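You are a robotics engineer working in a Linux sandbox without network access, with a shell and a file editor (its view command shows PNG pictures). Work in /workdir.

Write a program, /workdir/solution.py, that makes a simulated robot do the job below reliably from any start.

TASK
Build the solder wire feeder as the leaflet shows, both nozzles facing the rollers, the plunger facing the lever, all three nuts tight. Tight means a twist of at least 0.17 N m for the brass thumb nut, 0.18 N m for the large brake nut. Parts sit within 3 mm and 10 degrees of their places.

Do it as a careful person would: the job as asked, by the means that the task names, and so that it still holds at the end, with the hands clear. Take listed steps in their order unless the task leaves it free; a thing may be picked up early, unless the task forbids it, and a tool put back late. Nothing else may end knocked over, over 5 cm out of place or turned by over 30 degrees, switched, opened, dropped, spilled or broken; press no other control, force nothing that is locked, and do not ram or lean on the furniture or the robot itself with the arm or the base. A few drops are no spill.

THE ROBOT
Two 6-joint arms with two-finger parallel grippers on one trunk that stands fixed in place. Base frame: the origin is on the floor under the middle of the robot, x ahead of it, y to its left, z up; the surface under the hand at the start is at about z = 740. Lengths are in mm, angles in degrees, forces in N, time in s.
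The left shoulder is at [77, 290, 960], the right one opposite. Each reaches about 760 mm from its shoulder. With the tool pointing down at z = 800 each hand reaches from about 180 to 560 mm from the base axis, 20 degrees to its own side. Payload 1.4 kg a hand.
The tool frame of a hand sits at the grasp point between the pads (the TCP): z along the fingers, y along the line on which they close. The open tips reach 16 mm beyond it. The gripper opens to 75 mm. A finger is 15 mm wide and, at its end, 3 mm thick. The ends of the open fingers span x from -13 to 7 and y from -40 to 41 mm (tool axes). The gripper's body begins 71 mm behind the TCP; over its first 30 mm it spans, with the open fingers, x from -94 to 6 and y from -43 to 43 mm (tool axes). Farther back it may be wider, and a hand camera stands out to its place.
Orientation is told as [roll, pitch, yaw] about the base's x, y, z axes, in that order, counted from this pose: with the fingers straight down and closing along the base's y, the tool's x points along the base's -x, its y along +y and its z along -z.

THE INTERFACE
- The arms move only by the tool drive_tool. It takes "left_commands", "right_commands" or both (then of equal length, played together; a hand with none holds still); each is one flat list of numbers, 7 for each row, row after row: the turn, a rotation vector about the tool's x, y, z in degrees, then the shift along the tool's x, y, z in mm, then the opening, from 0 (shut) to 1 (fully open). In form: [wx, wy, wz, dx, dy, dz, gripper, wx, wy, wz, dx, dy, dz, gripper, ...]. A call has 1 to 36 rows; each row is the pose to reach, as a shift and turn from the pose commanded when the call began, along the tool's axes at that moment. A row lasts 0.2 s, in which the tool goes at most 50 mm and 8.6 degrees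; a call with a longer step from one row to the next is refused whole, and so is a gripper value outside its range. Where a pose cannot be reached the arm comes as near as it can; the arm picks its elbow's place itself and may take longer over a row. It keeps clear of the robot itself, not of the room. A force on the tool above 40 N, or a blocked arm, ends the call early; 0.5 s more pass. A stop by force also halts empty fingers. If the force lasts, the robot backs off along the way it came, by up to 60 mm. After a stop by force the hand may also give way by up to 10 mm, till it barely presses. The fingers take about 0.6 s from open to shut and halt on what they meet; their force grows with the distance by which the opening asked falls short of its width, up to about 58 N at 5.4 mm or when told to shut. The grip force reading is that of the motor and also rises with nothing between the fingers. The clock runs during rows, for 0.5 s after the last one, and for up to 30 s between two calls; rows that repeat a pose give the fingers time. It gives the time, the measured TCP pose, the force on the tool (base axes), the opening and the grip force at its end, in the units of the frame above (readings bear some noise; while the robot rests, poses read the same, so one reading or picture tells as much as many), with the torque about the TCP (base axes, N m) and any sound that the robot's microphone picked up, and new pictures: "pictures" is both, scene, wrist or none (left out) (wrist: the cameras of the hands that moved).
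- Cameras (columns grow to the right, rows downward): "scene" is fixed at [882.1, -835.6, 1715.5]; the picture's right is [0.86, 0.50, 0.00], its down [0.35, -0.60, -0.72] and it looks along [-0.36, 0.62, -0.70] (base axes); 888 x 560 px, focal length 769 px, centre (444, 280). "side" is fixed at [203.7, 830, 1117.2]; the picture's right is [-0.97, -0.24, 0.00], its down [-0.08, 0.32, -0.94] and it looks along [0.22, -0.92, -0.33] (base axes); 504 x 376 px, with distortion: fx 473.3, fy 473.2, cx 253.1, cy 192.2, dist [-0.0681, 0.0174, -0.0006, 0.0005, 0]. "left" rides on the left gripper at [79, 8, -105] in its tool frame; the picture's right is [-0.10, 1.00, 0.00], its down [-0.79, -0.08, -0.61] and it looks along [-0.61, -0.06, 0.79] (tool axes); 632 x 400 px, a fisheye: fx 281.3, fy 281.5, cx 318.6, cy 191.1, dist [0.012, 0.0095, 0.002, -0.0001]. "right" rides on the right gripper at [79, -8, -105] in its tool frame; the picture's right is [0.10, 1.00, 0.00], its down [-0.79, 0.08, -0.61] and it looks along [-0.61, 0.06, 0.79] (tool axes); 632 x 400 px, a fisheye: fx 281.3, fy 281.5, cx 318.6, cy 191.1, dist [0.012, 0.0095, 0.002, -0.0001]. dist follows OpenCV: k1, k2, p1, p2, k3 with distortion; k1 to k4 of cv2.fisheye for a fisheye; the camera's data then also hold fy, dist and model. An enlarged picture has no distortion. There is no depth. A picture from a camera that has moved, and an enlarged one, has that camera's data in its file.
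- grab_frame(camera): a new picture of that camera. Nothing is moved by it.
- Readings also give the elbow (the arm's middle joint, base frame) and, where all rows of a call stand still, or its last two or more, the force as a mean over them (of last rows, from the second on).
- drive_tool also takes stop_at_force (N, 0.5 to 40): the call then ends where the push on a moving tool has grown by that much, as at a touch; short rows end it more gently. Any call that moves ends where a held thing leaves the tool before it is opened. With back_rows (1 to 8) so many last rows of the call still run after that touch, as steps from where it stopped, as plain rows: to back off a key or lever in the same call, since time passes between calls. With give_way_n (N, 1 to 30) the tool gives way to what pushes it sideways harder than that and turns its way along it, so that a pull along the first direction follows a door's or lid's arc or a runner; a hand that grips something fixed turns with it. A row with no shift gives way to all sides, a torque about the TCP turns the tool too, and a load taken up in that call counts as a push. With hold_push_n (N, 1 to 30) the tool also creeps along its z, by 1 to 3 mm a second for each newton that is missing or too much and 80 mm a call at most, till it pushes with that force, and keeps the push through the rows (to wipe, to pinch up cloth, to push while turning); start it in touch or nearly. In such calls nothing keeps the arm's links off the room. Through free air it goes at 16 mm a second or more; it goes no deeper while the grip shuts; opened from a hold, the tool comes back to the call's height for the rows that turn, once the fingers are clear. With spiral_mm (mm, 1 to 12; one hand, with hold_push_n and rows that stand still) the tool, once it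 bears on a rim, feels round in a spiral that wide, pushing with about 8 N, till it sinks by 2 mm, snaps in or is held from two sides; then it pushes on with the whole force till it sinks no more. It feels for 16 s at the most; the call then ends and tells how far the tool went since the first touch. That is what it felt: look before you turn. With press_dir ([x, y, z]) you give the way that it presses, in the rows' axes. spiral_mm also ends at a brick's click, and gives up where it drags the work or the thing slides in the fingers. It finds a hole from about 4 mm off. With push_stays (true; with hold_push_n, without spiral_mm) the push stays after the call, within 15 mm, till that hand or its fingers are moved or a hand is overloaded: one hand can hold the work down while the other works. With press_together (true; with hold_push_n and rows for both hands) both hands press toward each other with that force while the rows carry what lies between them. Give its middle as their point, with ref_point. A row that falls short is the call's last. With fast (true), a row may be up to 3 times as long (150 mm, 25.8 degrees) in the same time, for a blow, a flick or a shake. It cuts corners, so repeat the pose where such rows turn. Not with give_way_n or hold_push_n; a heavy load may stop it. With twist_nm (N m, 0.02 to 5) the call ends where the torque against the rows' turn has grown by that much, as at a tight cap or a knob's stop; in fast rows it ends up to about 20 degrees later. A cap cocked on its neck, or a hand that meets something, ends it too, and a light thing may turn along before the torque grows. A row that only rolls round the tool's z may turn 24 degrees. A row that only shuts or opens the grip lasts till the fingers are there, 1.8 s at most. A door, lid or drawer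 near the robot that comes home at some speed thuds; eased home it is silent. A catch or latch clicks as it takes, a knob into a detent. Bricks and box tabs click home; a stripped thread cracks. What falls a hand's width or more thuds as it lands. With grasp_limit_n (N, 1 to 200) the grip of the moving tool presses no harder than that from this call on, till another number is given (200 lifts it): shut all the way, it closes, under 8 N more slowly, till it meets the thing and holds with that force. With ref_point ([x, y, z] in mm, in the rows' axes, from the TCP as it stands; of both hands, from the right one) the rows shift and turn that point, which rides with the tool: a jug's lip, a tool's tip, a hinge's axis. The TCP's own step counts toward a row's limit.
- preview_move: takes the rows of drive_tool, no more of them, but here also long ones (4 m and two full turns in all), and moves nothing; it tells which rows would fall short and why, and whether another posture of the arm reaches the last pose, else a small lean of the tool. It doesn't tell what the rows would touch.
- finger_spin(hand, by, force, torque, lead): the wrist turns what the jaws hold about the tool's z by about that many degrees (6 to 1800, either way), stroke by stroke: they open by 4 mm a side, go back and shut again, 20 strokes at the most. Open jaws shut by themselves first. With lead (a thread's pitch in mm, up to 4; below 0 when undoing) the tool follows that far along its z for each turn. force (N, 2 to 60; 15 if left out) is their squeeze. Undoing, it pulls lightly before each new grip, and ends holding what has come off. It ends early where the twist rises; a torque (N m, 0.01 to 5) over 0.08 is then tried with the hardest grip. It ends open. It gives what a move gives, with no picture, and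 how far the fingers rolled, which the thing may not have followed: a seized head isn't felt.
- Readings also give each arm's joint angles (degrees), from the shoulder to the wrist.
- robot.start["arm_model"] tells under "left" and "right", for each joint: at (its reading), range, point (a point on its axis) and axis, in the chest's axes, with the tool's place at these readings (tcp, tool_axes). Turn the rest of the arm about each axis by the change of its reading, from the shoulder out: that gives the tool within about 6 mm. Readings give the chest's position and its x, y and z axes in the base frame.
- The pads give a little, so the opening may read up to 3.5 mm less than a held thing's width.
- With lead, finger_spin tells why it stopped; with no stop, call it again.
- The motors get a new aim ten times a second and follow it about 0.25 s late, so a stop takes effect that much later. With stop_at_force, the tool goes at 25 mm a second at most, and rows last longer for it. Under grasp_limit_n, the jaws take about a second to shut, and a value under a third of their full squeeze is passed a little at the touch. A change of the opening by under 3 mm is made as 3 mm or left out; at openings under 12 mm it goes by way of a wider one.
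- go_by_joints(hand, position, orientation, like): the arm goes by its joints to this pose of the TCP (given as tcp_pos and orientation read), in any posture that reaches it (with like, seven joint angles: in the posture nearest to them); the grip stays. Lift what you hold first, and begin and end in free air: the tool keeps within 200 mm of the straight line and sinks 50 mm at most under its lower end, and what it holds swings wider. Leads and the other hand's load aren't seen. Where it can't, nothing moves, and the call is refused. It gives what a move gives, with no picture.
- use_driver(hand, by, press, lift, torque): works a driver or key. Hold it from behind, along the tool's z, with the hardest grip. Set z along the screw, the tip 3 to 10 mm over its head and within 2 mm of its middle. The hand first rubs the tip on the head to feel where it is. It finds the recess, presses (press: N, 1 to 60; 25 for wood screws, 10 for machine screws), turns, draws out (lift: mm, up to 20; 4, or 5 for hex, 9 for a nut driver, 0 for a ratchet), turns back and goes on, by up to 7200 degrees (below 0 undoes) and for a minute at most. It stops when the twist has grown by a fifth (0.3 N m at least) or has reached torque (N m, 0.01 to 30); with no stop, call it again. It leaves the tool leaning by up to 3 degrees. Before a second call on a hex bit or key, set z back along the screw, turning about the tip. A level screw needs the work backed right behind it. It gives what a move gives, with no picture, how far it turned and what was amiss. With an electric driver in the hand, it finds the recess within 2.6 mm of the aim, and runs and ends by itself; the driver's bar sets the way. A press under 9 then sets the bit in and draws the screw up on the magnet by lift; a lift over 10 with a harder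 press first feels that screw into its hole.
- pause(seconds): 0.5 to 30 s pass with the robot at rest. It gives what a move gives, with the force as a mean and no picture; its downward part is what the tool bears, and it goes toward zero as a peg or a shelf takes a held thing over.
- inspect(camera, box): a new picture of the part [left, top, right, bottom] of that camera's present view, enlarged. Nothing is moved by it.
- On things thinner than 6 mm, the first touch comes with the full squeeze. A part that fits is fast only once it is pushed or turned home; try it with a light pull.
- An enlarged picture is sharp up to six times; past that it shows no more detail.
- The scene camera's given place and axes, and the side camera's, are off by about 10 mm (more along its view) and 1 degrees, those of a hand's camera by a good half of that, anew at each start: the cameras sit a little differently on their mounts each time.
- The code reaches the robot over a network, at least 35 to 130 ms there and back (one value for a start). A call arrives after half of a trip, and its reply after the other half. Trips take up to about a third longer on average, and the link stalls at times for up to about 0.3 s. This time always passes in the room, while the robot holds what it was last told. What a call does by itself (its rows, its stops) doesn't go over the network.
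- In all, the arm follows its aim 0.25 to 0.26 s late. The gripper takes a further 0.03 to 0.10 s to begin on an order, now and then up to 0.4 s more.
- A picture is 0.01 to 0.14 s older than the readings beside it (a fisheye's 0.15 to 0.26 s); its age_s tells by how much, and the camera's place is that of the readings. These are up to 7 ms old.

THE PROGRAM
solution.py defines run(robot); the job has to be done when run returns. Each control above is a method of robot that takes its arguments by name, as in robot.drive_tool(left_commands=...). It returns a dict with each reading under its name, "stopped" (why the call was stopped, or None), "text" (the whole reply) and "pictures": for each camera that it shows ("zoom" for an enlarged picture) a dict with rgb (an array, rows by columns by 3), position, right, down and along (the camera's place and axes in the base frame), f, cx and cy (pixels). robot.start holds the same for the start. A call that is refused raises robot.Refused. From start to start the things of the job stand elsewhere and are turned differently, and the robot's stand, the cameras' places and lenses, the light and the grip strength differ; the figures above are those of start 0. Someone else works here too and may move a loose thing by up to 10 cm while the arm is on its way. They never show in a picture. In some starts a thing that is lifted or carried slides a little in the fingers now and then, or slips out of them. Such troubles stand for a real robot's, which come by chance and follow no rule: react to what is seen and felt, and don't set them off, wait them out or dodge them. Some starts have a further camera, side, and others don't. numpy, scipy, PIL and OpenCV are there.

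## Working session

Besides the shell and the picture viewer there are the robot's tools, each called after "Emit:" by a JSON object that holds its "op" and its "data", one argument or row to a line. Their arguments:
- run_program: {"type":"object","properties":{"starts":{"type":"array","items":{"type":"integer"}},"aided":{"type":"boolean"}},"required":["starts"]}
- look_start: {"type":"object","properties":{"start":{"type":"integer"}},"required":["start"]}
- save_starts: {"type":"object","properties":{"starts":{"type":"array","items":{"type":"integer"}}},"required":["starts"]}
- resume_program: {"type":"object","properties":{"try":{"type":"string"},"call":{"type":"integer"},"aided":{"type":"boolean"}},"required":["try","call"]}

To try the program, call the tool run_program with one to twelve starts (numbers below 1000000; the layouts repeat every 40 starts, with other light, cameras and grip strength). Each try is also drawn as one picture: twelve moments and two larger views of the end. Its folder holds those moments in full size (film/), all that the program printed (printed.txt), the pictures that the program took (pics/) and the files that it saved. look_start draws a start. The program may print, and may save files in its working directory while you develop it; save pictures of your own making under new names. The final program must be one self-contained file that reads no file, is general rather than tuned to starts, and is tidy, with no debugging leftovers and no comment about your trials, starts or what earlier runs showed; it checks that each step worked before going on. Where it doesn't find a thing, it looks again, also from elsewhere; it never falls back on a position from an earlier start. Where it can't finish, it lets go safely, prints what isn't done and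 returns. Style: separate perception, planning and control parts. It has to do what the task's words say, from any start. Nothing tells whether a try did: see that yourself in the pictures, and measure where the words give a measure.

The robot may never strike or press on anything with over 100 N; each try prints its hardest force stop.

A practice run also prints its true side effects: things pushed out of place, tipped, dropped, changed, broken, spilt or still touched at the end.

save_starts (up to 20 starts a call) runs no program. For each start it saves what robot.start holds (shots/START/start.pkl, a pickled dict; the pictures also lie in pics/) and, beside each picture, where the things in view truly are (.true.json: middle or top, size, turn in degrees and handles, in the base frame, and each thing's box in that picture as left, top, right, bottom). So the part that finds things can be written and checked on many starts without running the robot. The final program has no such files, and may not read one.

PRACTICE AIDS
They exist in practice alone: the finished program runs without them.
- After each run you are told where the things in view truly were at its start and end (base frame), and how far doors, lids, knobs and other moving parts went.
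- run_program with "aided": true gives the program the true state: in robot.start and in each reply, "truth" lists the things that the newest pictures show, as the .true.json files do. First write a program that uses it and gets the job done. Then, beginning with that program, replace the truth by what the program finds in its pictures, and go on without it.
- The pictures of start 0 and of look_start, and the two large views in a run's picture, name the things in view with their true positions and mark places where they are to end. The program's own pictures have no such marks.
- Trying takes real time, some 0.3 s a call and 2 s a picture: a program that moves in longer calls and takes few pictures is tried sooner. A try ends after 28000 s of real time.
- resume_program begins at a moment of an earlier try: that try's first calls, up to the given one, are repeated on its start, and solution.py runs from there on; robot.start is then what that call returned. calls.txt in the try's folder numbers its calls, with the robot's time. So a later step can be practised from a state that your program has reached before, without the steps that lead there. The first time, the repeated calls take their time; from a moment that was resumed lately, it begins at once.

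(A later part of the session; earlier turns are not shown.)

Emit:
{"op": "run_program", "data": {
  "starts": [121,122,127,128,136,141,142,143,158,139,123,140]
}}

```text
start 121: the program ran to its end; ended at 1148 s after 710 calls; force stops 0; side effects: none; picture: runs/025_start121/film.png
truly, at the start (base frame, mm): feeder housing middle [343.0, 85.0, 787.0], turned 169.0 degrees; drive roller middle [410.0, -190.0, 751.0], turned -60.0 degrees; pinch lever middle [528.0, -162.0, 756.0], turned -60.0 degrees; pinch roller middle [440.0, -242.0, 751.0], turned -60.0 degrees; spring block middle [584.0, -263.0, 754.0], turned -60.0 degrees; wire guide middle [468.0, -163.0, 755.0], turned 30.0 degrees; wire guide middle [502.0, -223.0, 755.0], turned 30.0 degrees; spacer sleeve middle [470.0, -294.0, 757.0], turned -60.0 degrees; spacer sleeve middle [493.0, -333.0, 757.0], turned -60.0 degrees; amber roller cover middle [595.0, 35.0, 754.0], turned -113.0 degrees; brake disc middle [499.0, 365.0, 748.0], turned -96.0 degrees; small solder spool middle [605.0, 423.0, 760.0], turned -96.0 degrees; pressure collar middle [491.0, 295.0, 749.0], turned -96.0 degrees; brass thumb nut middle [597.0, 340.0, 751.0], turned 84.0 degrees; brass thumb nut middle [590.0, 280.0, 751.0], turned 84.0 degrees; large brake nut middle [506.0, 435.0, 751.0], turned 84.0 degrees
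truly, at the end (base frame, mm): feeder housing middle [343.0, 85.0, 787.0], turned 169.0 degrees; drive roller middle [306.0, 106.0, 789.0], turned -11.0 degrees; pinch lever middle [301.0, 79.0, 786.0], turned -10.0 degrees; pinch roller middle [301.0, 78.0, 789.0], turned 12.0 degrees; spring block middle [334.0, 54.0, 784.0], turned 169.0 degrees; wire guide middle [332.0, 87.0, 785.0], turned 169.0 degrees; wire guide middle [275.0, 98.0, 785.0], turned -11.0 degrees; spacer sleeve middle [370.0, 98.0, 787.0], turned 0.0 degrees; spacer sleeve middle [235.0, 87.0, 787.0], turned 12.0 degrees; amber roller cover middle [302.0, 93.0, 803.0], turned 169.0 degrees; brake disc middle [426.0, 49.0, 778.0], turned -145.0 degrees; small solder spool middle [425.0, 49.0, 799.0], turned -145.0 degrees; pressure collar middle [425.0, 48.0, 820.0], turned -134.0 degrees; brass thumb nut middle [235.0, 87.0, 813.0], turned 2.0 degrees; brass thumb nut middle [370.0, 98.0, 813.0], turned 31.0 degrees; large brake nut middle [425.0, 49.0, 832.0], turned 7.0 degrees
the cover has been moved; trying again
the brass nut is not where it was; trying again

start 122: the program crashed; ended at 768 s after 408 calls; force stops 0; side effects: none; picture: runs/025_start122/film.png
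truly, at the start (base frame, mm): feeder housing middle [506.0, -28.0, 787.0], turned 67.0 degrees; drive roller middle [424.0, -256.0, 751.0], turned -107.0 degrees; pinch lever middle [525.0, -323.0, 756.0], turned -107.0 degrees; pinch roller middle [407.0, -313.0, 751.0], turned -107.0 degrees; spring block middle [488.0, -433.0, 754.0], turned -107.0 degrees; wire guide middle [483.0, -279.0, 755.0], turned -17.0 degrees; wire guide middle [462.0, -346.0, 755.0], turned -17.0 degrees; spacer sleeve middle [389.0, -370.0, 757.0], turned -107.0 degrees; spacer sleeve middle [376.0, -413.0, 757.0], turned -107.0 degrees; amber roller cover middle [671.0, -69.0, 754.0], turned -85.0 degrees; brake disc middle [517.0, 322.0, 748.0], turned -92.0 degrees; small solder spool middle [620.0, 386.0, 760.0], turned -92.0 degrees; pressure collar middle [514.0, 252.0, 749.0], turned -92.0 degrees; brass thumb nut middle [616.0, 303.0, 751.0], turned 88.0 degrees; brass thumb nut middle [614.0, 243.0, 751.0], turned 88.0 degrees; large brake nut middle [520.0, 392.0, 751.0], turned 88.0 degrees
truly, at the end (base frame, mm): feeder housing middle [506.0, -28.0, 787.0], turned 67.0 degrees; drive roller middle [536.0, 3.0, 789.0], turned -113.0 degrees; pinch lever middle [508.0, 14.0, 786.0], turned -114.0 degrees; pinch roller middle [508.0, 14.0, 789.0], turned -113.0 degrees; spring block middle [477.0, -14.0, 784.0], turned 67.0 degrees; wire guide middle [511.0, -18.0, 785.0], turned 67.0 degrees; wire guide middle [533.0, 36.0, 785.0], turned -113.0 degrees; spacer sleeve middle [513.0, -58.0, 787.0], turned -73.0 degrees; spacer sleeve middle [531.0, 77.0, 787.0], turned -61.0 degrees; amber roller cover middle [647.0, -72.0, 754.0], turned -93.0 degrees; brake disc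 middle [517.0, 322.0, 748.0], turned -92.0 degrees; small solder spool middle [620.0, 386.0, 760.0], turned -92.0 degrees; pressure collar middle [514.0, 252.0, 749.0], turned -92.0 degrees; brass thumb nut middle [616.0, 303.0, 751.0], turned 88.0 degrees; brass thumb nut middle [614.0, 243.0, 751.0], turned 88.0 degrees; large brake nut middle [520.0, 392.0, 751.0], turned 88.0 degrees
the cover has been moved; trying again
the cover is not where it was; trying again
Traceback (most recent call last):
  File "solution.py", line 1845, in run
    (experiment if 'experiment' in globals() else _run)(_Robot(robot))
    ~~~~~~~~~~~~~~~~~~~~~~~~~~~~~~~~~~~~~~~~~~~~~~~~~~~^^^^^^^^^^^^^^^
  File "solution.py", line 1710, in run
    fitter.fit(step)
    ~~~~~~~~~~^^^^^^
  File "solution.py", line 1829, in _fit_step
    return _fit(self, step)
  File "solution.py", line 1678, in fit
    self.search(wanted, world.pose(wanted)[:2, 3])
    ~~~~~~~~~~~^^^^^^^^^^^^^^^^^^^^^^^^^^^^^^^^^^^
  File "solution.py", line 1423, in search
    raise Failure(f"the {thing.kind.name} is nowhere to be seen")
<run_path>.Failure: the cover is nowhere to be seen

start 127: the program crashed; ended at 854 s after 456 calls; force stops 0; side effects: none; picture: runs/025_start127/film.png
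truly, at the start (base frame, mm): feeder housing middle [494.0, 27.0, 787.0], turned 24.0 degrees; drive roller middle [487.0, -215.0, 751.0], turned -53.0 degrees; pinch lever middle [601.0, -174.0, 756.0], turned -53.0 degrees; pinch roller middle [523.0, -263.0, 751.0], turned -53.0 degrees; spring block middle [668.0, -267.0, 754.0], turned -53.0 degrees; wire guide middle [541.0, -181.0, 755.0], turned 37.0 degrees; wire guide middle [583.0, -237.0, 755.0], turned 37.0 degrees; spacer sleeve middle [559.0, -311.0, 757.0], turned -53.0 degrees; spacer sleeve middle [587.0, -347.0, 757.0], turned -53.0 degrees; amber roller cover middle [689.0, 94.0, 754.0], turned -100.0 degrees; brake disc middle [473.0, 341.0, 748.0], turned -64.0 degrees; small solder spool middle [533.0, 446.0, 760.0], turned -64.0 degrees; pressure collar middle [504.0, 278.0, 749.0], turned -64.0 degrees; brass thumb nut middle [570.0, 372.0, 751.0], turned 116.0 degrees; brass thumb nut middle [596.0, 318.0, 751.0], turned 116.0 degrees; large brake nut middle [442.0, 404.0, 751.0], turned 116.0 degrees
truly, at the end (base frame, mm): feeder housing middle [494.0, 27.0, 787.0], turned 24.0 degrees; drive roller middle [537.0, 30.0, 789.0], turned -66.0 degrees; pinch lever middle [525.0, 57.0, 786.0], turned 24.0 degrees; pinch roller middle [525.0, 56.0, 789.0], turned -18.0 degrees; spring block middle [483.0, 57.0, 784.0], turned 24.0 degrees; wire guide middle [557.0, 55.0, 785.0], turned -156.0 degrees; wire guide middle [505.0, 32.0, 785.0], turned 24.0 degrees; spacer sleeve middle [584.0, 87.0, 787.0], turned -26.0 degrees; spacer sleeve middle [480.0, 1.0, 787.0], turned -10.0 degrees; amber roller cover middle [666.0, 93.0, 754.0], turned -82.0 degrees; brake disc middle [473.0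, 341.0, 748.0], turned -64.0 degrees; small solder spool middle [533.0, 446.0, 760.0], turned -64.0 degrees; pressure collar middle [504.0, 278.0, 749.0], turned -64.0 degrees; brass thumb nut middle [570.0, 372.0, 751.0], turned 116.0 degrees; brass thumb nut middle [596.0, 318.0, 751.0], turned 116.0 degrees; large brake nut middle [442.0, 404.0, 751.0], turned 116.0 degrees
the cover is not where it was; trying again
Traceback (most recent call last):
  File "solution.py", line 1845, in run
    (experiment if 'experiment' in globals() else _run)(_Robot(robot))
    ~~~~~~~~~~~~~~~~~~~~~~~~~~~~~~~~~~~~~~~~~~~~~~~~~~~^^^^^^^^^^^^^^^
  File "solution.py", line 1710, in run
    fitter.fit(step)
    ~~~~~~~~~~^^^^^^
  File "solution.py", line 1829, in _fit_step
    return _fit(self, step)
  File "solution.py", line 1678, in fit
    self.search(wanted, world.pose(wanted)[:2, 3])
    ~~~~~~~~~~~^^^^^^^^^^^^^^^^^^^^^^^^^^^^^^^^^^^
  File "solution.py", line 1423, in search
    raise Failure(f"the {thing.kind.name} is nowhere to be seen")
<run_path>.Failure: the cover is nowhere to be seen

start 128: the program ran to its end; ended at 1223 s after 739 calls; force stops 0; side effects: none; picture: runs/025_start128/film.png
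truly, at the start (base frame, mm): feeder housing middle [410.0, -8.0, 787.0], turned -30.0 degrees; drive roller middle [530.0, -212.0, 751.0], turned -74.0 degrees; pinch lever middle [651.0, -214.0, 756.0], turned -74.0 degrees; pinch roller middle [546.0, -270.0, 751.0], turned -74.0 degrees; spring block middle [680.0, -325.0, 754.0], turned -74.0 degrees; wire guide middle [592.0, -199.0, 755.0], turned 16.0 degrees; wire guide middle [611.0, -267.0, 755.0], turned 16.0 degrees; spacer sleeve middle [562.0, -327.0, 757.0], turned -74.0 degrees; spacer sleeve middle [575.0, -371.0, 757.0], turned -74.0 degrees; amber roller cover middle [660.0, -4.0, 754.0], turned -102.0 degrees; brake disc middle [434.0, 362.0, 748.0], turned -124.0 degrees; small solder spool middle [555.0, 362.0, 760.0], turned -124.0 degrees; pressure collar middle [395.0, 304.0, 749.0], turned -124.0 degrees; brass thumb nut middle [509.0, 294.0, 751.0], turned 56.0 degrees; brass thumb nut middle [476.0, 244.0, 751.0], turned 56.0 degrees; large brake nut middle [473.0, 420.0, 751.0], turned 56.0 degrees
truly, at the end (base frame, mm): feeder housing middle [410.0, -8.0, 787.0], turned -30.0 degrees; drive roller middle [437.0, -41.0, 789.0], turned -30.0 degrees; pinch lever middle [452.0, -15.0, 786.0], turned -31.0 degrees; pinch roller middle [452.0, -15.0, 789.0], turned -35.0 degrees; spring block middle [428.0, 19.0, 784.0], turned -31.0 degrees; wire guide middle [469.0, -43.0, 785.0], turned 150.0 degrees; wire guide middle [419.0, -14.0, 785.0], turned -30.0 degrees; spacer sleeve middle [510.0, -47.0, 787.0], turned -44.0 degrees; spacer sleeve middle [380.0, -12.0, 787.0], turned -25.0 degrees; amber roller cover middle [446.0, -29.0, 803.0], turned 149.0 degrees; brake disc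 middle [344.0, 54.0, 778.0], turned -173.0 degrees; small solder spool middle [345.0, 54.0, 799.0], turned -175.0 degrees; pressure collar middle [345.0, 54.0, 820.0], turned -165.0 degrees; brass thumb nut middle [510.0, -46.0, 813.0], turned -12.0 degrees; brass thumb nut middle [380.0, -11.0, 813.0], turned -5.0 degrees; large brake nut middle [344.0, 54.0, 832.0], turned -27.0 degrees

start 136: the program ran to its end; ended at 1324 s after 749 calls; force stops 0; side effects: none; picture: runs/025_start136/film.png
truly, at the start (base frame, mm): feeder housing middle [447.0, -33.0, 787.0], turned 147.0 degrees; drive roller middle [535.0, -221.0, 751.0], turned -114.0 degrees; pinch lever middle [627.0, -300.0, 756.0], turned -114.0 degrees; pinch roller middle [511.0, -276.0, 751.0], turned -114.0 degrees; spring block middle [578.0, -404.0, 754.0], turned -114.0 degrees; wire guide middle [591.0, -251.0, 755.0], turned -24.0 degrees; wire guide middle [562.0, -315.0, 755.0], turned -24.0 degrees; spacer sleeve middle [487.0, -331.0, 757.0], turned -114.0 degrees; spacer sleeve middle [468.0, -372.0, 757.0], turned -114.0 degrees; amber roller cover middle [663.0, -12.0, 754.0], turned -83.0 degrees; brake disc middle [444.0, 230.0, 748.0], turned -80.0 degrees; small solder spool middle [530.0, 315.0, 760.0], turned -80.0 degrees; pressure collar middle [456.0, 161.0, 749.0], turned -80.0 degrees; brass thumb nut middle [545.0, 233.0, 751.0], turned 100.0 degrees; brass thumb nut middle [556.0, 174.0, 751.0], turned 100.0 degrees; large brake nut middle [431.0, 298.0, 751.0], turned 100.0 degrees
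truly, at the end (base frame, mm): feeder housing middle [447.0, -33.0, 787.0], turned 147.0 degrees; drive roller middle [421.0, 1.0, 789.0], turned -123.0 degrees; pinch lever middle [406.0, -24.0, 786.0], turned -33.0 degrees; pinch roller middle [406.0, -24.0, 789.0], turned -57.0 degrees; spring block middle [428.0, -59.0, 784.0], turned 147.0 degrees; wire guide middle [437.0, -27.0, 785.0], turned 147.0 degrees; wire guide middle [389.0, 4.0, 785.0], turned -33.0 degrees; spacer sleeve middle [477.0, -31.0, 787.0], turned -76.0 degrees; spacer sleeve middle [349.0, 9.0, 787.0], turned -58.0 degrees; amber roller cover middle [413.0, -10.0, 803.0], turned -33.0 degrees; brake disc middle [511.0, -97.0, 778.0], turned -72.0 degrees; small solder spool middle [511.0, -97.0, 799.0], turned -118.0 degrees; pressure collar middle [510.0, -97.0, 820.0], turned -102.0 degrees; brass thumb nut middle [477.0, -31.0, 813.0], turned 31.0 degrees; brass thumb nut middle [348.0, 10.0, 813.0], turned 35.0 degrees; large brake nut middle [510.0, -97.0, 832.0], turned 34.0 degrees
the drive roller did not come up in the fingers; trying again
the brass nut did not come up in the fingers; trying again

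start 141: the program ran to its end; ended at 1216 s after 749 calls; force stops 0; side effects: none; picture: runs/025_start141/film.png
truly, at the start (base frame, mm): feeder housing middle [460.0, 55.0, 787.0], turned 163.0 degrees; drive roller middle [366.0, -223.0, 751.0], turned -56.0 degrees; pinch lever middle [482.0, -187.0, 756.0], turned -56.0 degrees; pinch roller middle [400.0, -272.0, 751.0], turned -56.0 degrees; spring block middle [544.0, -283.0, 754.0], turned -56.0 degrees; wire guide middle [421.0, -192.0, 755.0], turned 34.0 degrees; wire guide middle [460.0, -250.0, 755.0], turned 34.0 degrees; spacer sleeve middle [433.0, -322.0, 757.0], turned -56.0 degrees; spacer sleeve middle [458.0, -359.0, 757.0], turned -56.0 degrees; amber roller cover middle [675.0, 95.0, 754.0], turned -88.0 degrees; brake disc middle [438.0, 321.0, 748.0], turned -69.0 degrees; small solder spool middle [508.0, 420.0, 760.0], turned -69.0 degrees; pressure collar middle [463.0, 256.0, 749.0], turned -69.0 degrees; brass thumb nut middle [537.0, 343.0, 751.0], turned 111.0 degrees; brass thumb nut middle [558.0, 287.0, 751.0], turned 111.0 degrees; large brake nut middle [413.0, 387.0, 751.0], turned 111.0 degrees
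truly, at the end (base frame, mm): feeder housing middle [460.0, 55.0, 787.0], turned 163.0 degrees; drive roller middle [426.0, 80.0, 789.0], turned -17.0 degrees; pinch lever middle [417.0, 53.0, 786.0], turned -17.0 degrees; pinch roller middle [417.0, 53.0, 789.0], turned -2.0 degrees; spring block middle [449.0, 25.0, 784.0], turned 163.0 degrees; wire guide middle [394.0, 75.0, 785.0], turned -17.0 degrees; wire guide middle [450.0, 58.0, 785.0], turned 163.0 degrees; spacer sleeve middle [489.0, 65.0, 787.0], turned -11.0 degrees; spacer sleeve middle [353.0, 68.0, 787.0], turned -1.0 degrees; amber roller cover middle [422.0, 67.0, 803.0], turned -17.0 degrees; brake disc middle [538.0, 11.0, 778.0], turned -77.0 degrees; small solder spool middle [537.0, 10.0, 799.0], turned -117.0 degrees; pressure collar middle [538.0, 10.0, 820.0], turned -97.0 degrees; brass thumb nut middle [488.0, 65.0, 813.0], turned 43.0 degrees; brass thumb nut middle [353.0, 69.0, 813.0], turned 42.0 degrees; large brake nut middle [538.0, 10.0, 832.0], turned 48.0 degrees
the cover has been moved; trying again

start 142: the program crashed; ended at 593 s after 345 calls; force stops 0; side effects: none; picture: runs/025_start142/film.png
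truly, at the start (base frame, mm): feeder housing middle [433.0, 69.0, 787.0], turned -172.0 degrees; drive roller middle [384.0, -182.0, 751.0], turned -77.0 degrees; pinch lever middle [505.0, -190.0, 756.0], turned -77.0 degrees; pinch roller middle [397.0, -241.0, 751.0], turned -77.0 degrees; spring block middle [528.0, -303.0, 754.0], turned -77.0 degrees; wire guide middle [446.0, -173.0, 755.0], turned 13.0 degrees; wire guide middle [462.0, -241.0, 755.0], turned 13.0 degrees; spacer sleeve middle [411.0, -299.0, 757.0], turned -77.0 degrees; spacer sleeve middle [421.0, -343.0, 757.0], turned -77.0 degrees; amber roller cover middle [656.0, -76.0, 754.0], turned -73.0 degrees; brake disc middle [477.0, 354.0, 748.0], turned -68.0 degrees; small solder spool middle [544.0, 454.0, 760.0], turned -68.0 degrees; pressure collar middle [503.0, 289.0, 749.0], turned -68.0 degrees; brass thumb nut middle [575.0, 377.0, 751.0], turned 112.0 degrees; brass thumb nut middle [597.0, 321.0, 751.0], turned 112.0 degrees; large brake nut middle [451.0, 419.0, 751.0], turned 112.0 degrees
truly, at the end (base frame, mm): feeder housing middle [433.0, 69.0, 787.0], turned -172.0 degrees; drive roller middle [392.0, 77.0, 789.0], turned -82.0 degrees; pinch lever middle [396.0, 48.0, 786.0], turned 7.0 degrees; pinch roller middle [396.0, 48.0, 789.0], turned 1.0 degrees; spring block middle [435.0, 36.0, 784.0], turned -172.0 degrees; wire guide middle [365.0, 60.0, 785.0], turned 7.0 degrees; wire guide middle [422.0, 67.0, 785.0], turned -172.0 degrees; spacer sleeve middle [455.0, 90.0, 787.0], turned -40.0 degrees; spacer sleeve middle [331.0, 36.0, 787.0], turned -20.0 degrees; amber roller cover middle [656.0, -76.0, 754.0], turned -73.0 degrees; brake disc middle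 [477.0, 354.0, 748.0], turned -68.0 degrees; small solder spool middle [544.0, 454.0, 760.0], turned -68.0 degrees; pressure collar middle [503.0, 289.0, 749.0], turned -68.0 degrees; brass thumb nut middle [575.0, 377.0, 751.0], turned 112.0 degrees; brass thumb nut middle [597.0, 321.0, 751.0], turned 112.0 degrees; large brake nut middle [451.0, 419.0, 751.0], turned 112.0 degrees
the wire guide is not where it was; trying again
no hand can take the cover where it lies; trying again
no hand can take the cover where it lies; trying again
no hand can take the cover where it lies; trying again
no hand can take the cover where it lies; trying again
no hand can take the cover where it lies; trying again
no hand can take the cover where it lies; trying again
no hand can take the cover where it lies; trying again
no hand can take the cover where it lies; trying again
no hand can take the cover where it lies; trying again
no hand can take the cover where it lies; trying again
Traceback (most recent call last):
  File "solution.py", line 1845, in run
    (experiment if 'experiment' in globals() else _run)(_Robot(robot))
    ~~~~~~~~~~~~~~~~~~~~~~~~~~~~~~~~~~~~~~~~~~~~~~~~~~~^^^^^^^^^^^^^^^
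  File "solution.py", line 1710, in run
    fitter.fit(step)
    ~~~~~~~~~~^^^^^^
  File "solution.py", line 1829, in _fit_step
    return _fit(self, step)
  File "solution.py", line 1703, in fit
    raise Failure(f"the {thing.kind.name} could not be fitted")
<run_path>.Failure: the cover could not be fitted

start 143: the program crashed; ended at 742 s after 416 calls; force stops 0; side effects: none; picture: runs/025_start143/film.png
truly, at the start (base frame, mm): feeder housing middle [441.0, -126.0, 787.0], turned 51.0 degrees; drive roller middle [445.0, -366.0, 751.0], turned -87.0 degrees; pinch lever middle [563.0, -395.0, 756.0], turned -87.0 degrees; pinch roller middle [448.0, -425.0, 751.0], turned -87.0 degrees; spring block middle [566.0, -510.0, 754.0], turned -87.0 degrees; wire guide middle [508.0, -367.0, 755.0], turned 3.0 degrees; wire guide middle [512.0, -437.0, 755.0], turned 3.0 degrees; spacer sleeve middle [451.0, -485.0, 757.0], turned -87.0 degrees; spacer sleeve middle [454.0, -530.0, 757.0], turned -87.0 degrees; amber roller cover middle [638.0, -103.0, 754.0], turned -85.0 degrees; brake disc middle [542.0, 232.0, 748.0], turned -112.0 degrees; small solder spool middle [661.0, 257.0, 760.0], turned -112.0 degrees; pressure collar middle [516.0, 167.0, 749.0], turned -112.0 degrees; brass thumb nut middle [630.0, 180.0, 751.0], turned 68.0 degrees; brass thumb nut middle [607.0, 125.0, 751.0], turned 68.0 degrees; large brake nut middle [569.0, 296.0, 751.0], turned 68.0 degrees
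truly, at the end (base frame, mm): feeder housing middle [441.0, -126.0, 787.0], turned 51.0 degrees; drive roller middle [477.0, -104.0, 789.0], turned -39.0 degrees; pinch lever middle [455.0, -85.0, 786.0], turned -129.0 degrees; pinch roller middle [455.0, -85.0, 789.0], turned -106.0 degrees; spring block middle [417.0, -103.0, 784.0], turned 51.0 degrees; wire guide middle [484.0, -72.0, 785.0], turned -129.0 degrees; wire guide middle [448.0, -118.0, 785.0], turned 51.0 degrees; spacer sleeve middle [493.0, -32.0, 787.0], turned -36.0 degrees; spacer sleeve middle [440.0, -156.0, 787.0], turned -42.0 degrees; amber roller cover middle [611.0, -107.0, 753.0], turned -98.0 degrees; brake disc middle [542.0, 232.0, 748.0], turned -112.0 degrees; small solder spool middle [661.0, 257.0, 760.0], turned -112.0 degrees; pressure collar middle [516.0, 167.0, 749.0], turned -112.0 degrees; brass thumb nut middle [630.0, 180.0, 751.0], turned 68.0 degrees; brass thumb nut middle [607.0, 125.0, 751.0], turned 68.0 degrees; large brake nut middle [569.0, 296.0, 751.0], turned 68.0 degrees
the cover has been moved; trying again
the cover is not where it was; trying again
Traceback (most recent call last):
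  File "solution.py", line 1845, in run
    (experiment if 'experiment' in globals() else _run)(_Robot(robot))
    ~~~~~~~~~~~~~~~~~~~~~~~~~~~~~~~~~~~~~~~~~~~~~~~~~~~^^^^^^^^^^^^^^^
  File "solution.py", line 1710, in run
    fitter.fit(step)
    ~~~~~~~~~~^^^^^^
  File "solution.py", line 1829, in _fit_step
    return _fit(self, step)
  File "solution.py", line 1678, in fit
    self.search(wanted, world.pose(wanted)[:2, 3])
    ~~~~~~~~~~~^^^^^^^^^^^^^^^^^^^^^^^^^^^^^^^^^^^
  File "solution.py", line 1423, in search
    raise Failure(f"the {thing.kind.name} is nowhere to be seen")
<run_path>.Failure: the cover is nowhere to be seen

start 158: the program crashed; ended at 1223 s after 661 calls; force stops 0; side effects: none; picture: runs/025_start158/film.png
truly, at the start (base frame, mm): feeder housing middle [438.0, -154.0, 787.0], turned -132.0 degrees; drive roller middle [387.0, -415.0, 751.0], turned -63.0 degrees; pinch lever middle [506.0, -393.0, 756.0], turned -63.0 degrees; pinch roller middle [414.0, -468.0, 751.0], turned -63.0 degrees; spring block middle [557.0, -496.0, 754.0], turned -63.0 degrees; wire guide middle [445.0, -390.0, 755.0], turned 27.0 degrees; wire guide middle [477.0, -453.0, 755.0], turned 27.0 degrees; spacer sleeve middle [442.0, -522.0, 757.0], turned -63.0 degrees; spacer sleeve middle [463.0, -561.0, 757.0], turned -63.0 degrees; amber roller cover middle [650.0, -98.0, 754.0], turned -79.0 degrees; brake disc middle [380.0, 174.0, 748.0], turned -105.0 degrees; small solder spool middle [494.0, 214.0, 760.0], turned -105.0 degrees; pressure collar middle [362.0, 106.0, 749.0], turned -105.0 degrees; brass thumb nut middle [473.0, 134.0, 751.0], turned 75.0 degrees; brass thumb nut middle [458.0, 76.0, 751.0], turned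 75.0 degrees; large brake nut middle [398.0, 242.0, 751.0], turned 75.0 degrees
truly, at the end (base frame, mm): feeder housing middle [438.0, -154.0, 787.0], turned -132.0 degrees; drive roller middle [400.0, -174.0, 789.0], turned -42.0 degrees; pinch lever middle [422.0, -194.0, 786.0], turned -132.0 degrees; pinch roller middle [422.0, -194.0, 789.0], turned -53.0 degrees; spring block middle [460.0, -178.0, 784.0], turned -132.0 degrees; wire guide middle [430.0, -162.0, 785.0], turned -132.0 degrees; wire guide middle [391.0, -205.0, 785.0], turned 48.0 degrees; spacer sleeve middle [440.0, -124.0, 787.0], turned -12.0 degrees; spacer sleeve middle [380.0, -244.0, 787.0], turned -22.0 degrees; amber roller cover middle [614.0, -104.0, 750.0], turned -79.0 degrees; brake disc middle [380.0, 174.0, 748.0], turned -105.0 degrees; small solder spool middle [494.0, 214.0, 760.0], turned -105.0 degrees; pressure collar middle [362.0, 106.0, 749.0], turned -105.0 degrees; brass thumb nut middle [473.0, 134.0, 751.0], turned 75.0 degrees; brass thumb nut middle [458.0, 76.0, 751.0], turned 75.0 degrees; large brake nut middle [398.0, 242.0, 751.0], turned 75.0 degrees
the spring block is not where it was; trying again
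the spring block has been moved; trying again
the spring block does not sit right; trying again
the spring block has been moved; trying again
the cover is not where it was; trying again
the cover is not where it was; trying again
the cover is not where it was; trying again
the cover is not where it was; trying again
the cover is not where it was; trying again
Traceback (most recent call last):
  File "solution.py", line 1845, in run
    (experiment if 'experiment' in globals() else _run)(_Robot(robot))
    ~~~~~~~~~~~~~~~~~~~~~~~~~~~~~~~~~~~~~~~~~~~~~~~~~~~^^^^^^^^^^^^^^^
  File "solution.py", line 1710, in run
    fitter.fit(step)
    ~~~~~~~~~~^^^^^^
  File "solution.py", line 1829, in _fit_step
    return _fit(self, step)
  File "solution.py", line 1678, in fit
    self.search(wanted, world.pose(wanted)[:2, 3])
    ~~~~~~~~~~~^^^^^^^^^^^^^^^^^^^^^^^^^^^^^^^^^^^
  File "solution.py", line 1423, in search
    raise Failure(f"the {thing.kind.name} is nowhere to be seen")
<run_path>.Failure: the cover is nowhere to be seen

start 139: the program ran to its end; ended at 1180 s after 710 calls; force stops 1, the hardest at 40 N; side effects: none; picture: runs/025_start139/film.png
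truly, at the start (base frame, mm): feeder housing middle [362.0, 40.0, 787.0], turned 58.0 degrees; drive roller middle [335.0, -171.0, 751.0], turned -95.0 degrees; pinch lever middle [447.0, -215.0, 756.0], turned -95.0 degrees; pinch roller middle [330.0, -230.0, 751.0], turned -95.0 degrees; spring block middle [435.0, -330.0, 754.0], turned -95.0 degrees; wire guide middle [397.0, -181.0, 755.0], turned -5.0 degrees; wire guide middle [391.0, -251.0, 755.0], turned -5.0 degrees; spacer sleeve middle [325.0, -290.0, 757.0], turned -95.0 degrees; spacer sleeve middle [321.0, -335.0, 757.0], turned -95.0 degrees; amber roller cover middle [594.0, 97.0, 754.0], turned -78.0 degrees; brake disc middle [415.0, 322.0, 748.0], turned -90.0 degrees; small solder spool middle [515.0, 390.0, 760.0], turned -90.0 degrees; pressure collar middle [416.0, 252.0, 749.0], turned -90.0 degrees; brass thumb nut middle [516.0, 307.0, 751.0], turned 90.0 degrees; brass thumb nut middle [516.0, 247.0, 751.0], turned 90.0 degrees; large brake nut middle [415.0, 392.0, 751.0], turned 90.0 degrees
truly, at the end (base frame, mm): feeder housing middle [363.0, 40.0, 787.0], turned 57.0 degrees; drive roller middle [396.0, 66.0, 789.0], turned -122.0 degrees; pinch lever middle [372.0, 81.0, 786.0], turned -122.0 degrees; pinch roller middle [373.0, 81.0, 789.0], turned -126.0 degrees; spring block middle [336.0, 59.0, 784.0], turned 57.0 degrees; wire guide middle [400.0, 98.0, 785.0], turned -122.0 degrees; wire guide middle [369.0, 49.0, 785.0], turned 57.0 degrees; spacer sleeve middle [405.0, 139.0, 787.0], turned -20.0 degrees; spacer sleeve middle [365.0, 9.0, 787.0], turned -35.0 degrees; amber roller cover middle [385.0, 73.0, 803.0], turned -123.0 degrees; brake disc middle [299.0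, -23.0, 778.0], turned -151.0 degrees; small solder spool middle [298.0, -24.0, 799.0], turned -157.0 degrees; pressure collar middle [298.0, -23.0, 820.0], turned -131.0 degrees; brass thumb nut middle [365.0, 10.0, 813.0], turned 19.0 degrees; brass thumb nut middle [404.0, 139.0, 813.0], turned 47.0 degrees; large brake nut middle [298.0, -24.0, 832.0], turned -6.0 degrees
the drive roller is not where it was; trying again

start 123: the program ran to its end; ended at 1236 s after 758 calls; force stops 0; side effects: none; picture: runs/025_start123/film.png
truly, at the start (base frame, mm): feeder housing middle [451.0, 15.0, 787.0], turned 109.0 degrees; drive roller middle [380.0, -234.0, 751.0], turned -77.0 degrees; pinch lever middle [501.0, -242.0, 756.0], turned -77.0 degrees; pinch roller middle [394.0, -293.0, 751.0], turned -77.0 degrees; spring block middle [525.0, -355.0, 754.0], turned -77.0 degrees; wire guide middle [443.0, -225.0, 755.0], turned 13.0 degrees; wire guide middle [459.0, -293.0, 755.0], turned 13.0 degrees; spacer sleeve middle [408.0, -351.0, 757.0], turned -77.0 degrees; spacer sleeve middle [418.0, -395.0, 757.0], turned -77.0 degrees; amber roller cover middle [625.0, -51.0, 754.0], turned -92.0 degrees; brake disc middle [505.0, 397.0, 748.0], turned -115.0 degrees; small solder spool middle [624.0, 416.0, 760.0], turned -115.0 degrees; pressure collar middle [475.0, 333.0, 749.0], turned -115.0 degrees; brass thumb nut middle [589.0, 340.0, 751.0], turned 65.0 degrees; brass thumb nut middle [563.0, 286.0, 751.0], turned 65.0 degrees; large brake nut middle [535.0, 460.0, 751.0], turned 65.0 degrees
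truly, at the end (base frame, mm): feeder housing middle [451.0, 15.0, 787.0], turned 109.0 degrees; drive roller middle [451.0, 57.0, 789.0], turned -71.0 degrees; pinch lever middle [425.0, 48.0, 786.0], turned -71.0 degrees; pinch roller middle [425.0, 49.0, 789.0], turned -47.0 degrees; spring block middle [420.0, 6.0, 784.0], turned 109.0 degrees; wire guide middle [448.0, 25.0, 785.0], turned 109.0 degrees; wire guide middle [428.0, 80.0, 785.0], turned -71.0 degrees; spacer sleeve middle [475.0, -3.0, 787.0], turned -32.0 degrees; spacer sleeve middle [400.0, 109.0, 787.0], turned -7.0 degrees; amber roller cover middle [437.0, 54.0, 803.0], turned -71.0 degrees; brake disc middle [461.0, -76.0, 778.0], turned -170.0 degrees; small solder spool middle [460.0, -75.0, 799.0], turned -177.0 degrees; pressure collar middle [461.0, -75.0, 820.0], turned -168.0 degrees; brass thumb nut middle [476.0, -2.0, 813.0], turned -8.0 degrees; brass thumb nut middle [400.0, 109.0, 813.0], turned 13.0 degrees; large brake nut middle [460.0, -75.0, 832.0], turned -23.0 degrees
the cover has been moved; trying again

start 140: the program ran to its end; ended at 1206 s after 724 calls; force stops 0; side effects: none; picture: runs/025_start140/film.png
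truly, at the start (base frame, mm): feeder housing middle [425.0, -8.0, 787.0], turned 146.0 degrees; drive roller middle [545.0, -218.0, 751.0], turned -87.0 degrees; pinch lever middle [663.0, -247.0, 756.0], turned -87.0 degrees; pinch roller middle [548.0, -278.0, 751.0], turned -87.0 degrees; spring block middle [666.0, -362.0, 754.0], turned -87.0 degrees; wire guide middle [608.0, -220.0, 755.0], turned 3.0 degrees; wire guide middle [612.0, -290.0, 755.0], turned 3.0 degrees; spacer sleeve middle [551.0, -338.0, 757.0], turned -87.0 degrees; spacer sleeve middle [553.0, -383.0, 757.0], turned -87.0 degrees; amber roller cover middle [617.0, -68.0, 754.0], turned -96.0 degrees; brake disc middle [445.0, 327.0, 748.0], turned -91.0 degrees; small solder spool middle [547.0, 393.0, 760.0], turned -91.0 degrees; pressure collar middle [444.0, 257.0, 749.0], turned -91.0 degrees; brass thumb nut middle [545.0, 310.0, 751.0], turned 89.0 degrees; brass thumb nut middle [544.0, 250.0, 751.0], turned 89.0 degrees; large brake nut middle [447.0, 397.0, 751.0], turned 89.0 degrees
truly, at the end (base frame, mm): feeder housing middle [425.0, -8.0, 787.0], turned 145.0 degrees; drive roller middle [400.0, 27.0, 789.0], turned -35.0 degrees; pinch lever middle [384.0, 3.0, 786.0], turned -35.0 degrees; pinch roller middle [383.0, 3.0, 789.0], turned -42.0 degrees; spring block middle [405.0, -33.0, 784.0], turned 145.0 degrees; wire guide middle [368.0, 32.0, 785.0], turned -35.0 degrees; wire guide middle [416.0, -1.0, 785.0], turned 145.0 degrees; spacer sleeve middle [455.0, -7.0, 787.0], turned -51.0 degrees; spacer sleeve middle [328.0, 38.0, 787.0], turned -23.0 degrees; amber roller cover middle [391.0, 16.0, 803.0], turned 146.0 degrees; brake disc middle [486.0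, -74.0, 778.0], turned -109.0 degrees; small solder spool middle [485.0, -74.0, 799.0], turned -146.0 degrees; pressure collar middle [485.0, -74.0, 820.0], turned -127.0 degrees; brass thumb nut middle [328.0, 38.0, 813.0], turned 16.0 degrees; brass thumb nut middle [455.0, -6.0, 813.0], turned 28.0 degrees; large brake nut middle [486.0, -74.0, 832.0], turned -11.0 degrees
the wire guide is not where it was; trying again
```

```bash
cd /workdir; for s in 121 122 127 136 141 143 158; do echo "== $s"; awk '/step 8 cover/{f=1} /step 9 /{f=0} f' runs/025_start$s/log.txt | grep -v "BASE\|sight_held\|seat\|plunge\|CONTACT\|down\|BOTTOM\|Trace\|File\|\^\|^ \|^$" | cut -c1-210 | head -11; done
```

```text
== 121
[305 448s 916r] ===== step 8 cover checkpoint 305
[305 448s 926r] leg right w56 tilt38 tip[-20.   0.   4.] final=False cost6.09 to[250. -60. 740.] q[ 27.  70.  46.  29.  65. -31.]->[ 38.  17. 150. -18.  60. -42.] ('right', np.float64(5.305212018937161), np.flo
[307 465s 939r]     fit#169 sight COVER s=0.93 n=334
[314 477s 954r]     fit#170 sight COVER s=0.62 n=236
[314 477s 954r]     fit#171 sight COVER s=0.96 n=385
[314 477s 954r] PRINT the cover has been moved; trying again
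[316 481s 962r] leg left w56 tilt15 tip[-20.   0.  -4.] final=True cost4.71 to[292.  88. 802.] q[ 27.  75.  34.  59. 100.  92.]->[ 36.  14. 130.  21.  84.  29.] ('left', np.float64(14.548548076002238), np.float
[321 501s 979r]     fit#172 sight COVER s=0.97 n=430
[326 509s 985r] reached [ 0.26 -3.5   0.78  0.35  0.04 -0.13]
[327 509s 987r]     fit#173 sight COVER s=0.98 n=451
[327 509s 988r] seen [ 0.66 -2.84  0.85  0.34  0.03 -0.11]
== 122
[288 459s 909r] ===== step 8 cover checkpoint 288
[288 459s 928r] leg None ('right', np.float64(5.96924427391567), np.float64(160.0), array([ 22.67,  78.56,  46.44,   4.4 ,  91.64, -76.38]))
[290 479s 944r]     fit#156 sight COVER s=0.98 n=335
[295 489s 954r]     fit#157 sight COVER s=0.97 n=356
[295 489s 954r] PRINT the cover has been moved; trying again
[297 492s 975r] leg None ('right', np.float64(12.704442985839142), np.float64(-5.0), array([ 20.87,  74.11,  50.71,   4.52,  90.28, -42.53]))
[299 510s 990r]     fit#158 sight COVER s=0.94 n=498
[304 518s 1001r]     fit#159 sight COVER s=0.29 n=157
[304 518s 1001r]     fit#160 sight COVER s=0.29 n=154
[304 518s 1001r] PRINT the cover is not where it was; trying again
[310 533s 1019r]     fit#161 _confirm COVER s=0.52 n=130
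== 127
[335 564s 1017r] ===== step 8 cover checkpoint 335
[335 564s 1023r] leg None ('left', np.float64(8.350529498928633), np.float64(-160.0), array([ 17.66,  80.97,  41.02,   6.71,  92.77, -78.84]))
[340 589s 1045r]     fit#162 sight COVER s=0.95 n=308
[347 603s 1060r]     fit#163 sight COVER s=0.93 n=279
[347 603s 1060r] pulled [ 1.63 -0.57  0.16  0.    0.   -1.29]
[347 603s 1065r] leg None ('left', np.float64(7.151360343107758), np.float64(4.999999999999996), array([ 13.22,  77.04,  45.62,  15.02,  87.26, 100.97]))
[350 621s 1082r]     fit#164 sight COVER s=0.97 n=336
[355 629s 1092r]     fit#165 sight COVER s=0.75 n=242
[355 629s 1092r] pulled [-2.45 -5.24  1.41  0.    0.   -5.14]
[355 629s 1102r] leg left w56 tilt47 tip[-68.   0.  -1.] final=True cost5.61 to[537.  57. 801.] q[  5.  75.  41.  40.  47. -74.]->[ 47.  54.  70.  46. 136.  60.] ('left', np.float64(15.967393938931492), np.floa
[358 649s 1118r]     fit#166 sight COVER s=0.39 n=156
== 136
[312 512s 974r] ===== step 8 cover checkpoint 312
[312 512s 991r] leg None ('right', np.float64(5.956516161132159), np.float64(-169.99999999999997), array([ 28.8 ,  82.64,  37.39,   7.81,  90.29, -80.87]))
[314 532s 1007r]     fit#161 sight COVER s=0.95 n=267
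[319 542s 1018r]     fit#162 sight COVER s=0.94 n=286
[319 542s 1018r] pulled [-0.6  -2.26  0.9   0.    0.   -8.69]
[319 542s 1030r] leg None ('right', np.float64(6.239589051350647), np.float64(5.000000000000004), array([ 29.15,  78.4 ,  45.99,   3.43,  90.34, -80.85]))
[321 556s 1041r]     fit#163 sight COVER s=0.94 n=262
[327 565s 1052r]     fit#164 sight COVER s=0.97 n=289
[327 565s 1052r] pulled [-1.16 -5.59  0.16  0.    0.   -4.86]
[327 565s 1066r] leg left w56 tilt39 tip[-68.   0.  -2.] final=True cost4.61 to[408. -13. 801.] q[ 18.  74.  40.  37.  61. -55.]->[ 51.  21. 128.  -4. 109.  12.] ('left', np.float64(15.504936724692916), np.floa
[332 597s 1093r]     fit#165 sight COVER s=0.98 n=402
== 141
[293 467s 940r] ===== step 8 cover checkpoint 293
[293 467s 948r] leg None ('left', np.float64(5.652775166323093), np.float64(-160.00000000000006), array([ 12.89,  81.53,  36.7 ,  21.66,  87.05, 101.94]))
[298 491s 969r]     fit#160 sight COVER s=0.90 n=282
[304 502s 982r]     fit#161 sight COVER s=0.94 n=398
[304 502s 982r] PRINT the cover has been moved; trying again
[306 506s 996r] leg left w56 tilt39 tip[-68.   0.  -2.] final=True cost5.71 to[432.  77. 801.] q[  7.  78.  33.  49.  55. -73.]->[ 45.  17. 133.  -0. 114.  16.] ('left', np.float64(8.203187629456902), np.float6
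[309 523s 1011r]     fit#162 sight COVER s=0.99 n=426
[311 527s 1014r] reached [-0.28  3.9   0.37 -0.81  0.02  0.38]
[312 527s 1017r]     fit#163 sight COVER s=0.97 n=357
[312 527s 1017r] seen [ 0.72  3.72  0.85 -0.94  0.1   0.16]
[316 532s 1021r] closed [ 0.71  1.31  0.36 -0.48  0.09  0.46] 55.10 [-8.7  1.4  4.9]
== 143
[285 440s 867r] ===== step 8 cover checkpoint 285
[285 440s 873r] leg None ('right', np.float64(4.902367685415845), np.float64(160.00000000000003), array([ 21.91,  71.39,  55.5 ,  15.6 ,  94.02, -74.1 ]))
[287 453s 885r]     fit#157 sight COVER s=0.99 n=326
[294 466s 900r]     fit#158 sight COVER s=0.20 n=78
[294 466s 900r]     fit#159 sight COVER s=0.98 n=353
[294 466s 900r] PRINT the cover has been moved; trying again
[296 470s 909r] leg None ('right', np.float64(4.736550063969942), np.float64(-15.000000000000002), array([ 19.84,  69.54,  58.21,   9.62,  93.02, -40.67]))
[298 480s 919r]     fit#160 sight COVER s=0.94 n=527
[303 490s 930r]     fit#161 sight COVER s=0.54 n=235
[303 490s 931r]     fit#162 sight COVER s=0.51 n=234
[303 490s 931r] PRINT the cover is not where it was; trying again
== 158
[365 573s 1115r] ===== step 8 cover checkpoint 365
[365 573s 1124r] leg None ('right', np.float64(6.221285313610085), np.float64(159.99999999999997), array([ 22.31,  74.74,  52.28,   9.4 ,  94.62, -79.15]))
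[367 589s 1138r]     fit#192 sight COVER s=0.98 n=352
[372 599s 1153r]     fit#193 sight COVER s=0.15 n=52
[372 599s 1153r]     fit#194 sight COVER s=0.39 n=147
[372 599s 1153r] PRINT the cover is not where it was; trying again
[376 609s 1164r]     fit#195 _confirm COVER s=0.53 n=62
[377 609s 1167r]     fit#196 _confirm COVER s=0.60 n=188
[382 630s 1189r]     fit#197 _confirm COVER s=0.58 n=42
[383 630s 1191r]     fit#198 _confirm COVER s=0.53 n=31
[384 630s 1196r]     fit#199 _confirm COVER s=0.51 n=95
```

```bash
cd /workdir; cat dev/fv.py; cat dev/L
```

```text
from common import *
import json
SH={k:v.shape for k,v in globals().items() if isinstance(v,Kind)}; SH.update({'F+':FINGERS[1],'F-':FINGERS[-1],'PALM':PALM})
SH['BEAM']=BEAM
for _k in range(1,16): SH[f'BASE{_k}']=SH[f'BASE{_k-1}' if _k>1 else 'BASE'].joined(LEAFLET[_k-1].kind.shape,LEAFLET[_k-1].seat)
def fits(d):
    out={}
    with open(f'/workdir/runs/{d}/fits.pkl','rb') as f:
        try:
            while 1: r=pickle.load(f); r['dir']=d; r['bl']=[(SH[n],p,m) for n,p,m in r['blockers'] if n in SH]; out[r['n']]=r
        except EOFError: pass
    return out
@cache
def shots(d):
    files=sorted(glob.glob(f'/workdir/runs/{d}/pics/*_zoom.png'),key=lambda f:int(os.path.basename(f).split('_')[0]))
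    calls=[int(l.split()[0]) for l in open(f'/workdir/runs/{d}/calls.txt') if 'inspect' in l]
    return {c:f[:-4] for c,f in zip(calls[::-1],files[::-1])}
def picture(d,call):
    b=shots(d)[call]
    j=json.load(open(b+'.json')); j['rgb']=cv2.imread(b+'.png')[:,:,::-1]; p=Picture(j); p.data=j; return p
def pic_of(r): return picture(r['dir'],r['call'])
def save(ims,cols=3,scale=1):
    ims=[cv2.resize(np.ascontiguousarray(i[::-1,::-1]),(int(632*scale),)*2,interpolation=cv2.INTER_AREA) for i in ims]
    while len(ims)%cols: ims.append(0*ims[0])
    cv2.imwrite('/workdir/dev/m.png',np.vstack([np.hstack(ims[i:i+cols]) for i in range(0,len(ims),cols)]))
if __name__=='__main__':
    ims=[]
    for a in sys.argv[3:]:
        if '_' in a: d=a; F=fits(d); continue
        if a[0]=='c': ims.append(picture(d,int(a[1:])).rgb[:,:,::-1]); continue
        r=F[int(a)]; ims.append(draw(pic_of(r),[(SH[r['name']],r['pose'])],1,r['bl']))
    save(ims,int(sys.argv[1]),float(sys.argv[2]))
#!/bin/bash
# L run start from to [width]
awk -v a=$3 -v b=$4 '{n=substr($1,2)+0} n>=a&&n<=b' /workdir/runs/$1_start$2/log.txt | sed -E 's/ [0-9]+s [0-9]+r//; s/the commanded pose.*//; s/ +/ /g; s/stops so far: [0-9]+, the hardest at [0-9]+ N//; s/np.float64//g; s/stopped in row/stop/; s/the force on the tool changed by as much as was asked/FORCE/' | grep -v -E "TEXT drive_tool *$|faces back" | cut -c1-${5:-150}
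```

```bash
cd /workdir/dev; python3 fv.py 3 0.7 025_start122 156 157 160 025_start127 165 166 025_start158 194; for s in 122 143 158; do ./L 025 $s $( [ $s = 122 ] && echo 288 304 || ([ $s = 143 ] && echo 285 303 || echo 365 372) ) 260 | grep -v "fit#\|PRINT\|===" ; done
```

```text
[288] seated [ 0.17 -0.09 0.11 0.09 -0.23 0. ] eye [-102.39 81.06 85.79]
[288] leg None ('right', (5.96924427391567), (160.0), array([ 22.67, 78.56, 46.44, 4.4 , 91.64, -76.38]))
[297] leg None ('right', (12.704442985839142), (-5.0), array([ 20.87, 74.11, 50.71, 4.52, 90.28, -42.53]))
[285] seated [-0.86 0.19 0.14 0.01 -0.01 0. ] eye [-112.8 27.99 127.6 ]
[285] leg None ('right', (4.902367685415845), (160.00000000000003), array([ 21.91, 71.39, 55.5 , 15.6 , 94.02, -74.1 ]))
[296] leg None ('right', (4.736550063969942), (-15.000000000000002), array([ 19.84, 69.54, 58.21, 9.62, 93.02, -40.67]))
[365] seated [-0.22 -0.23 0.35 0.24 0.16 0. ] eye [ 82.58 -63.44 142.42]
[365] leg None ('right', (6.221285313610085), (159.99999999999997), array([ 22.31, 74.74, 52.28, 9.4 , 94.62, -79.15]))
```

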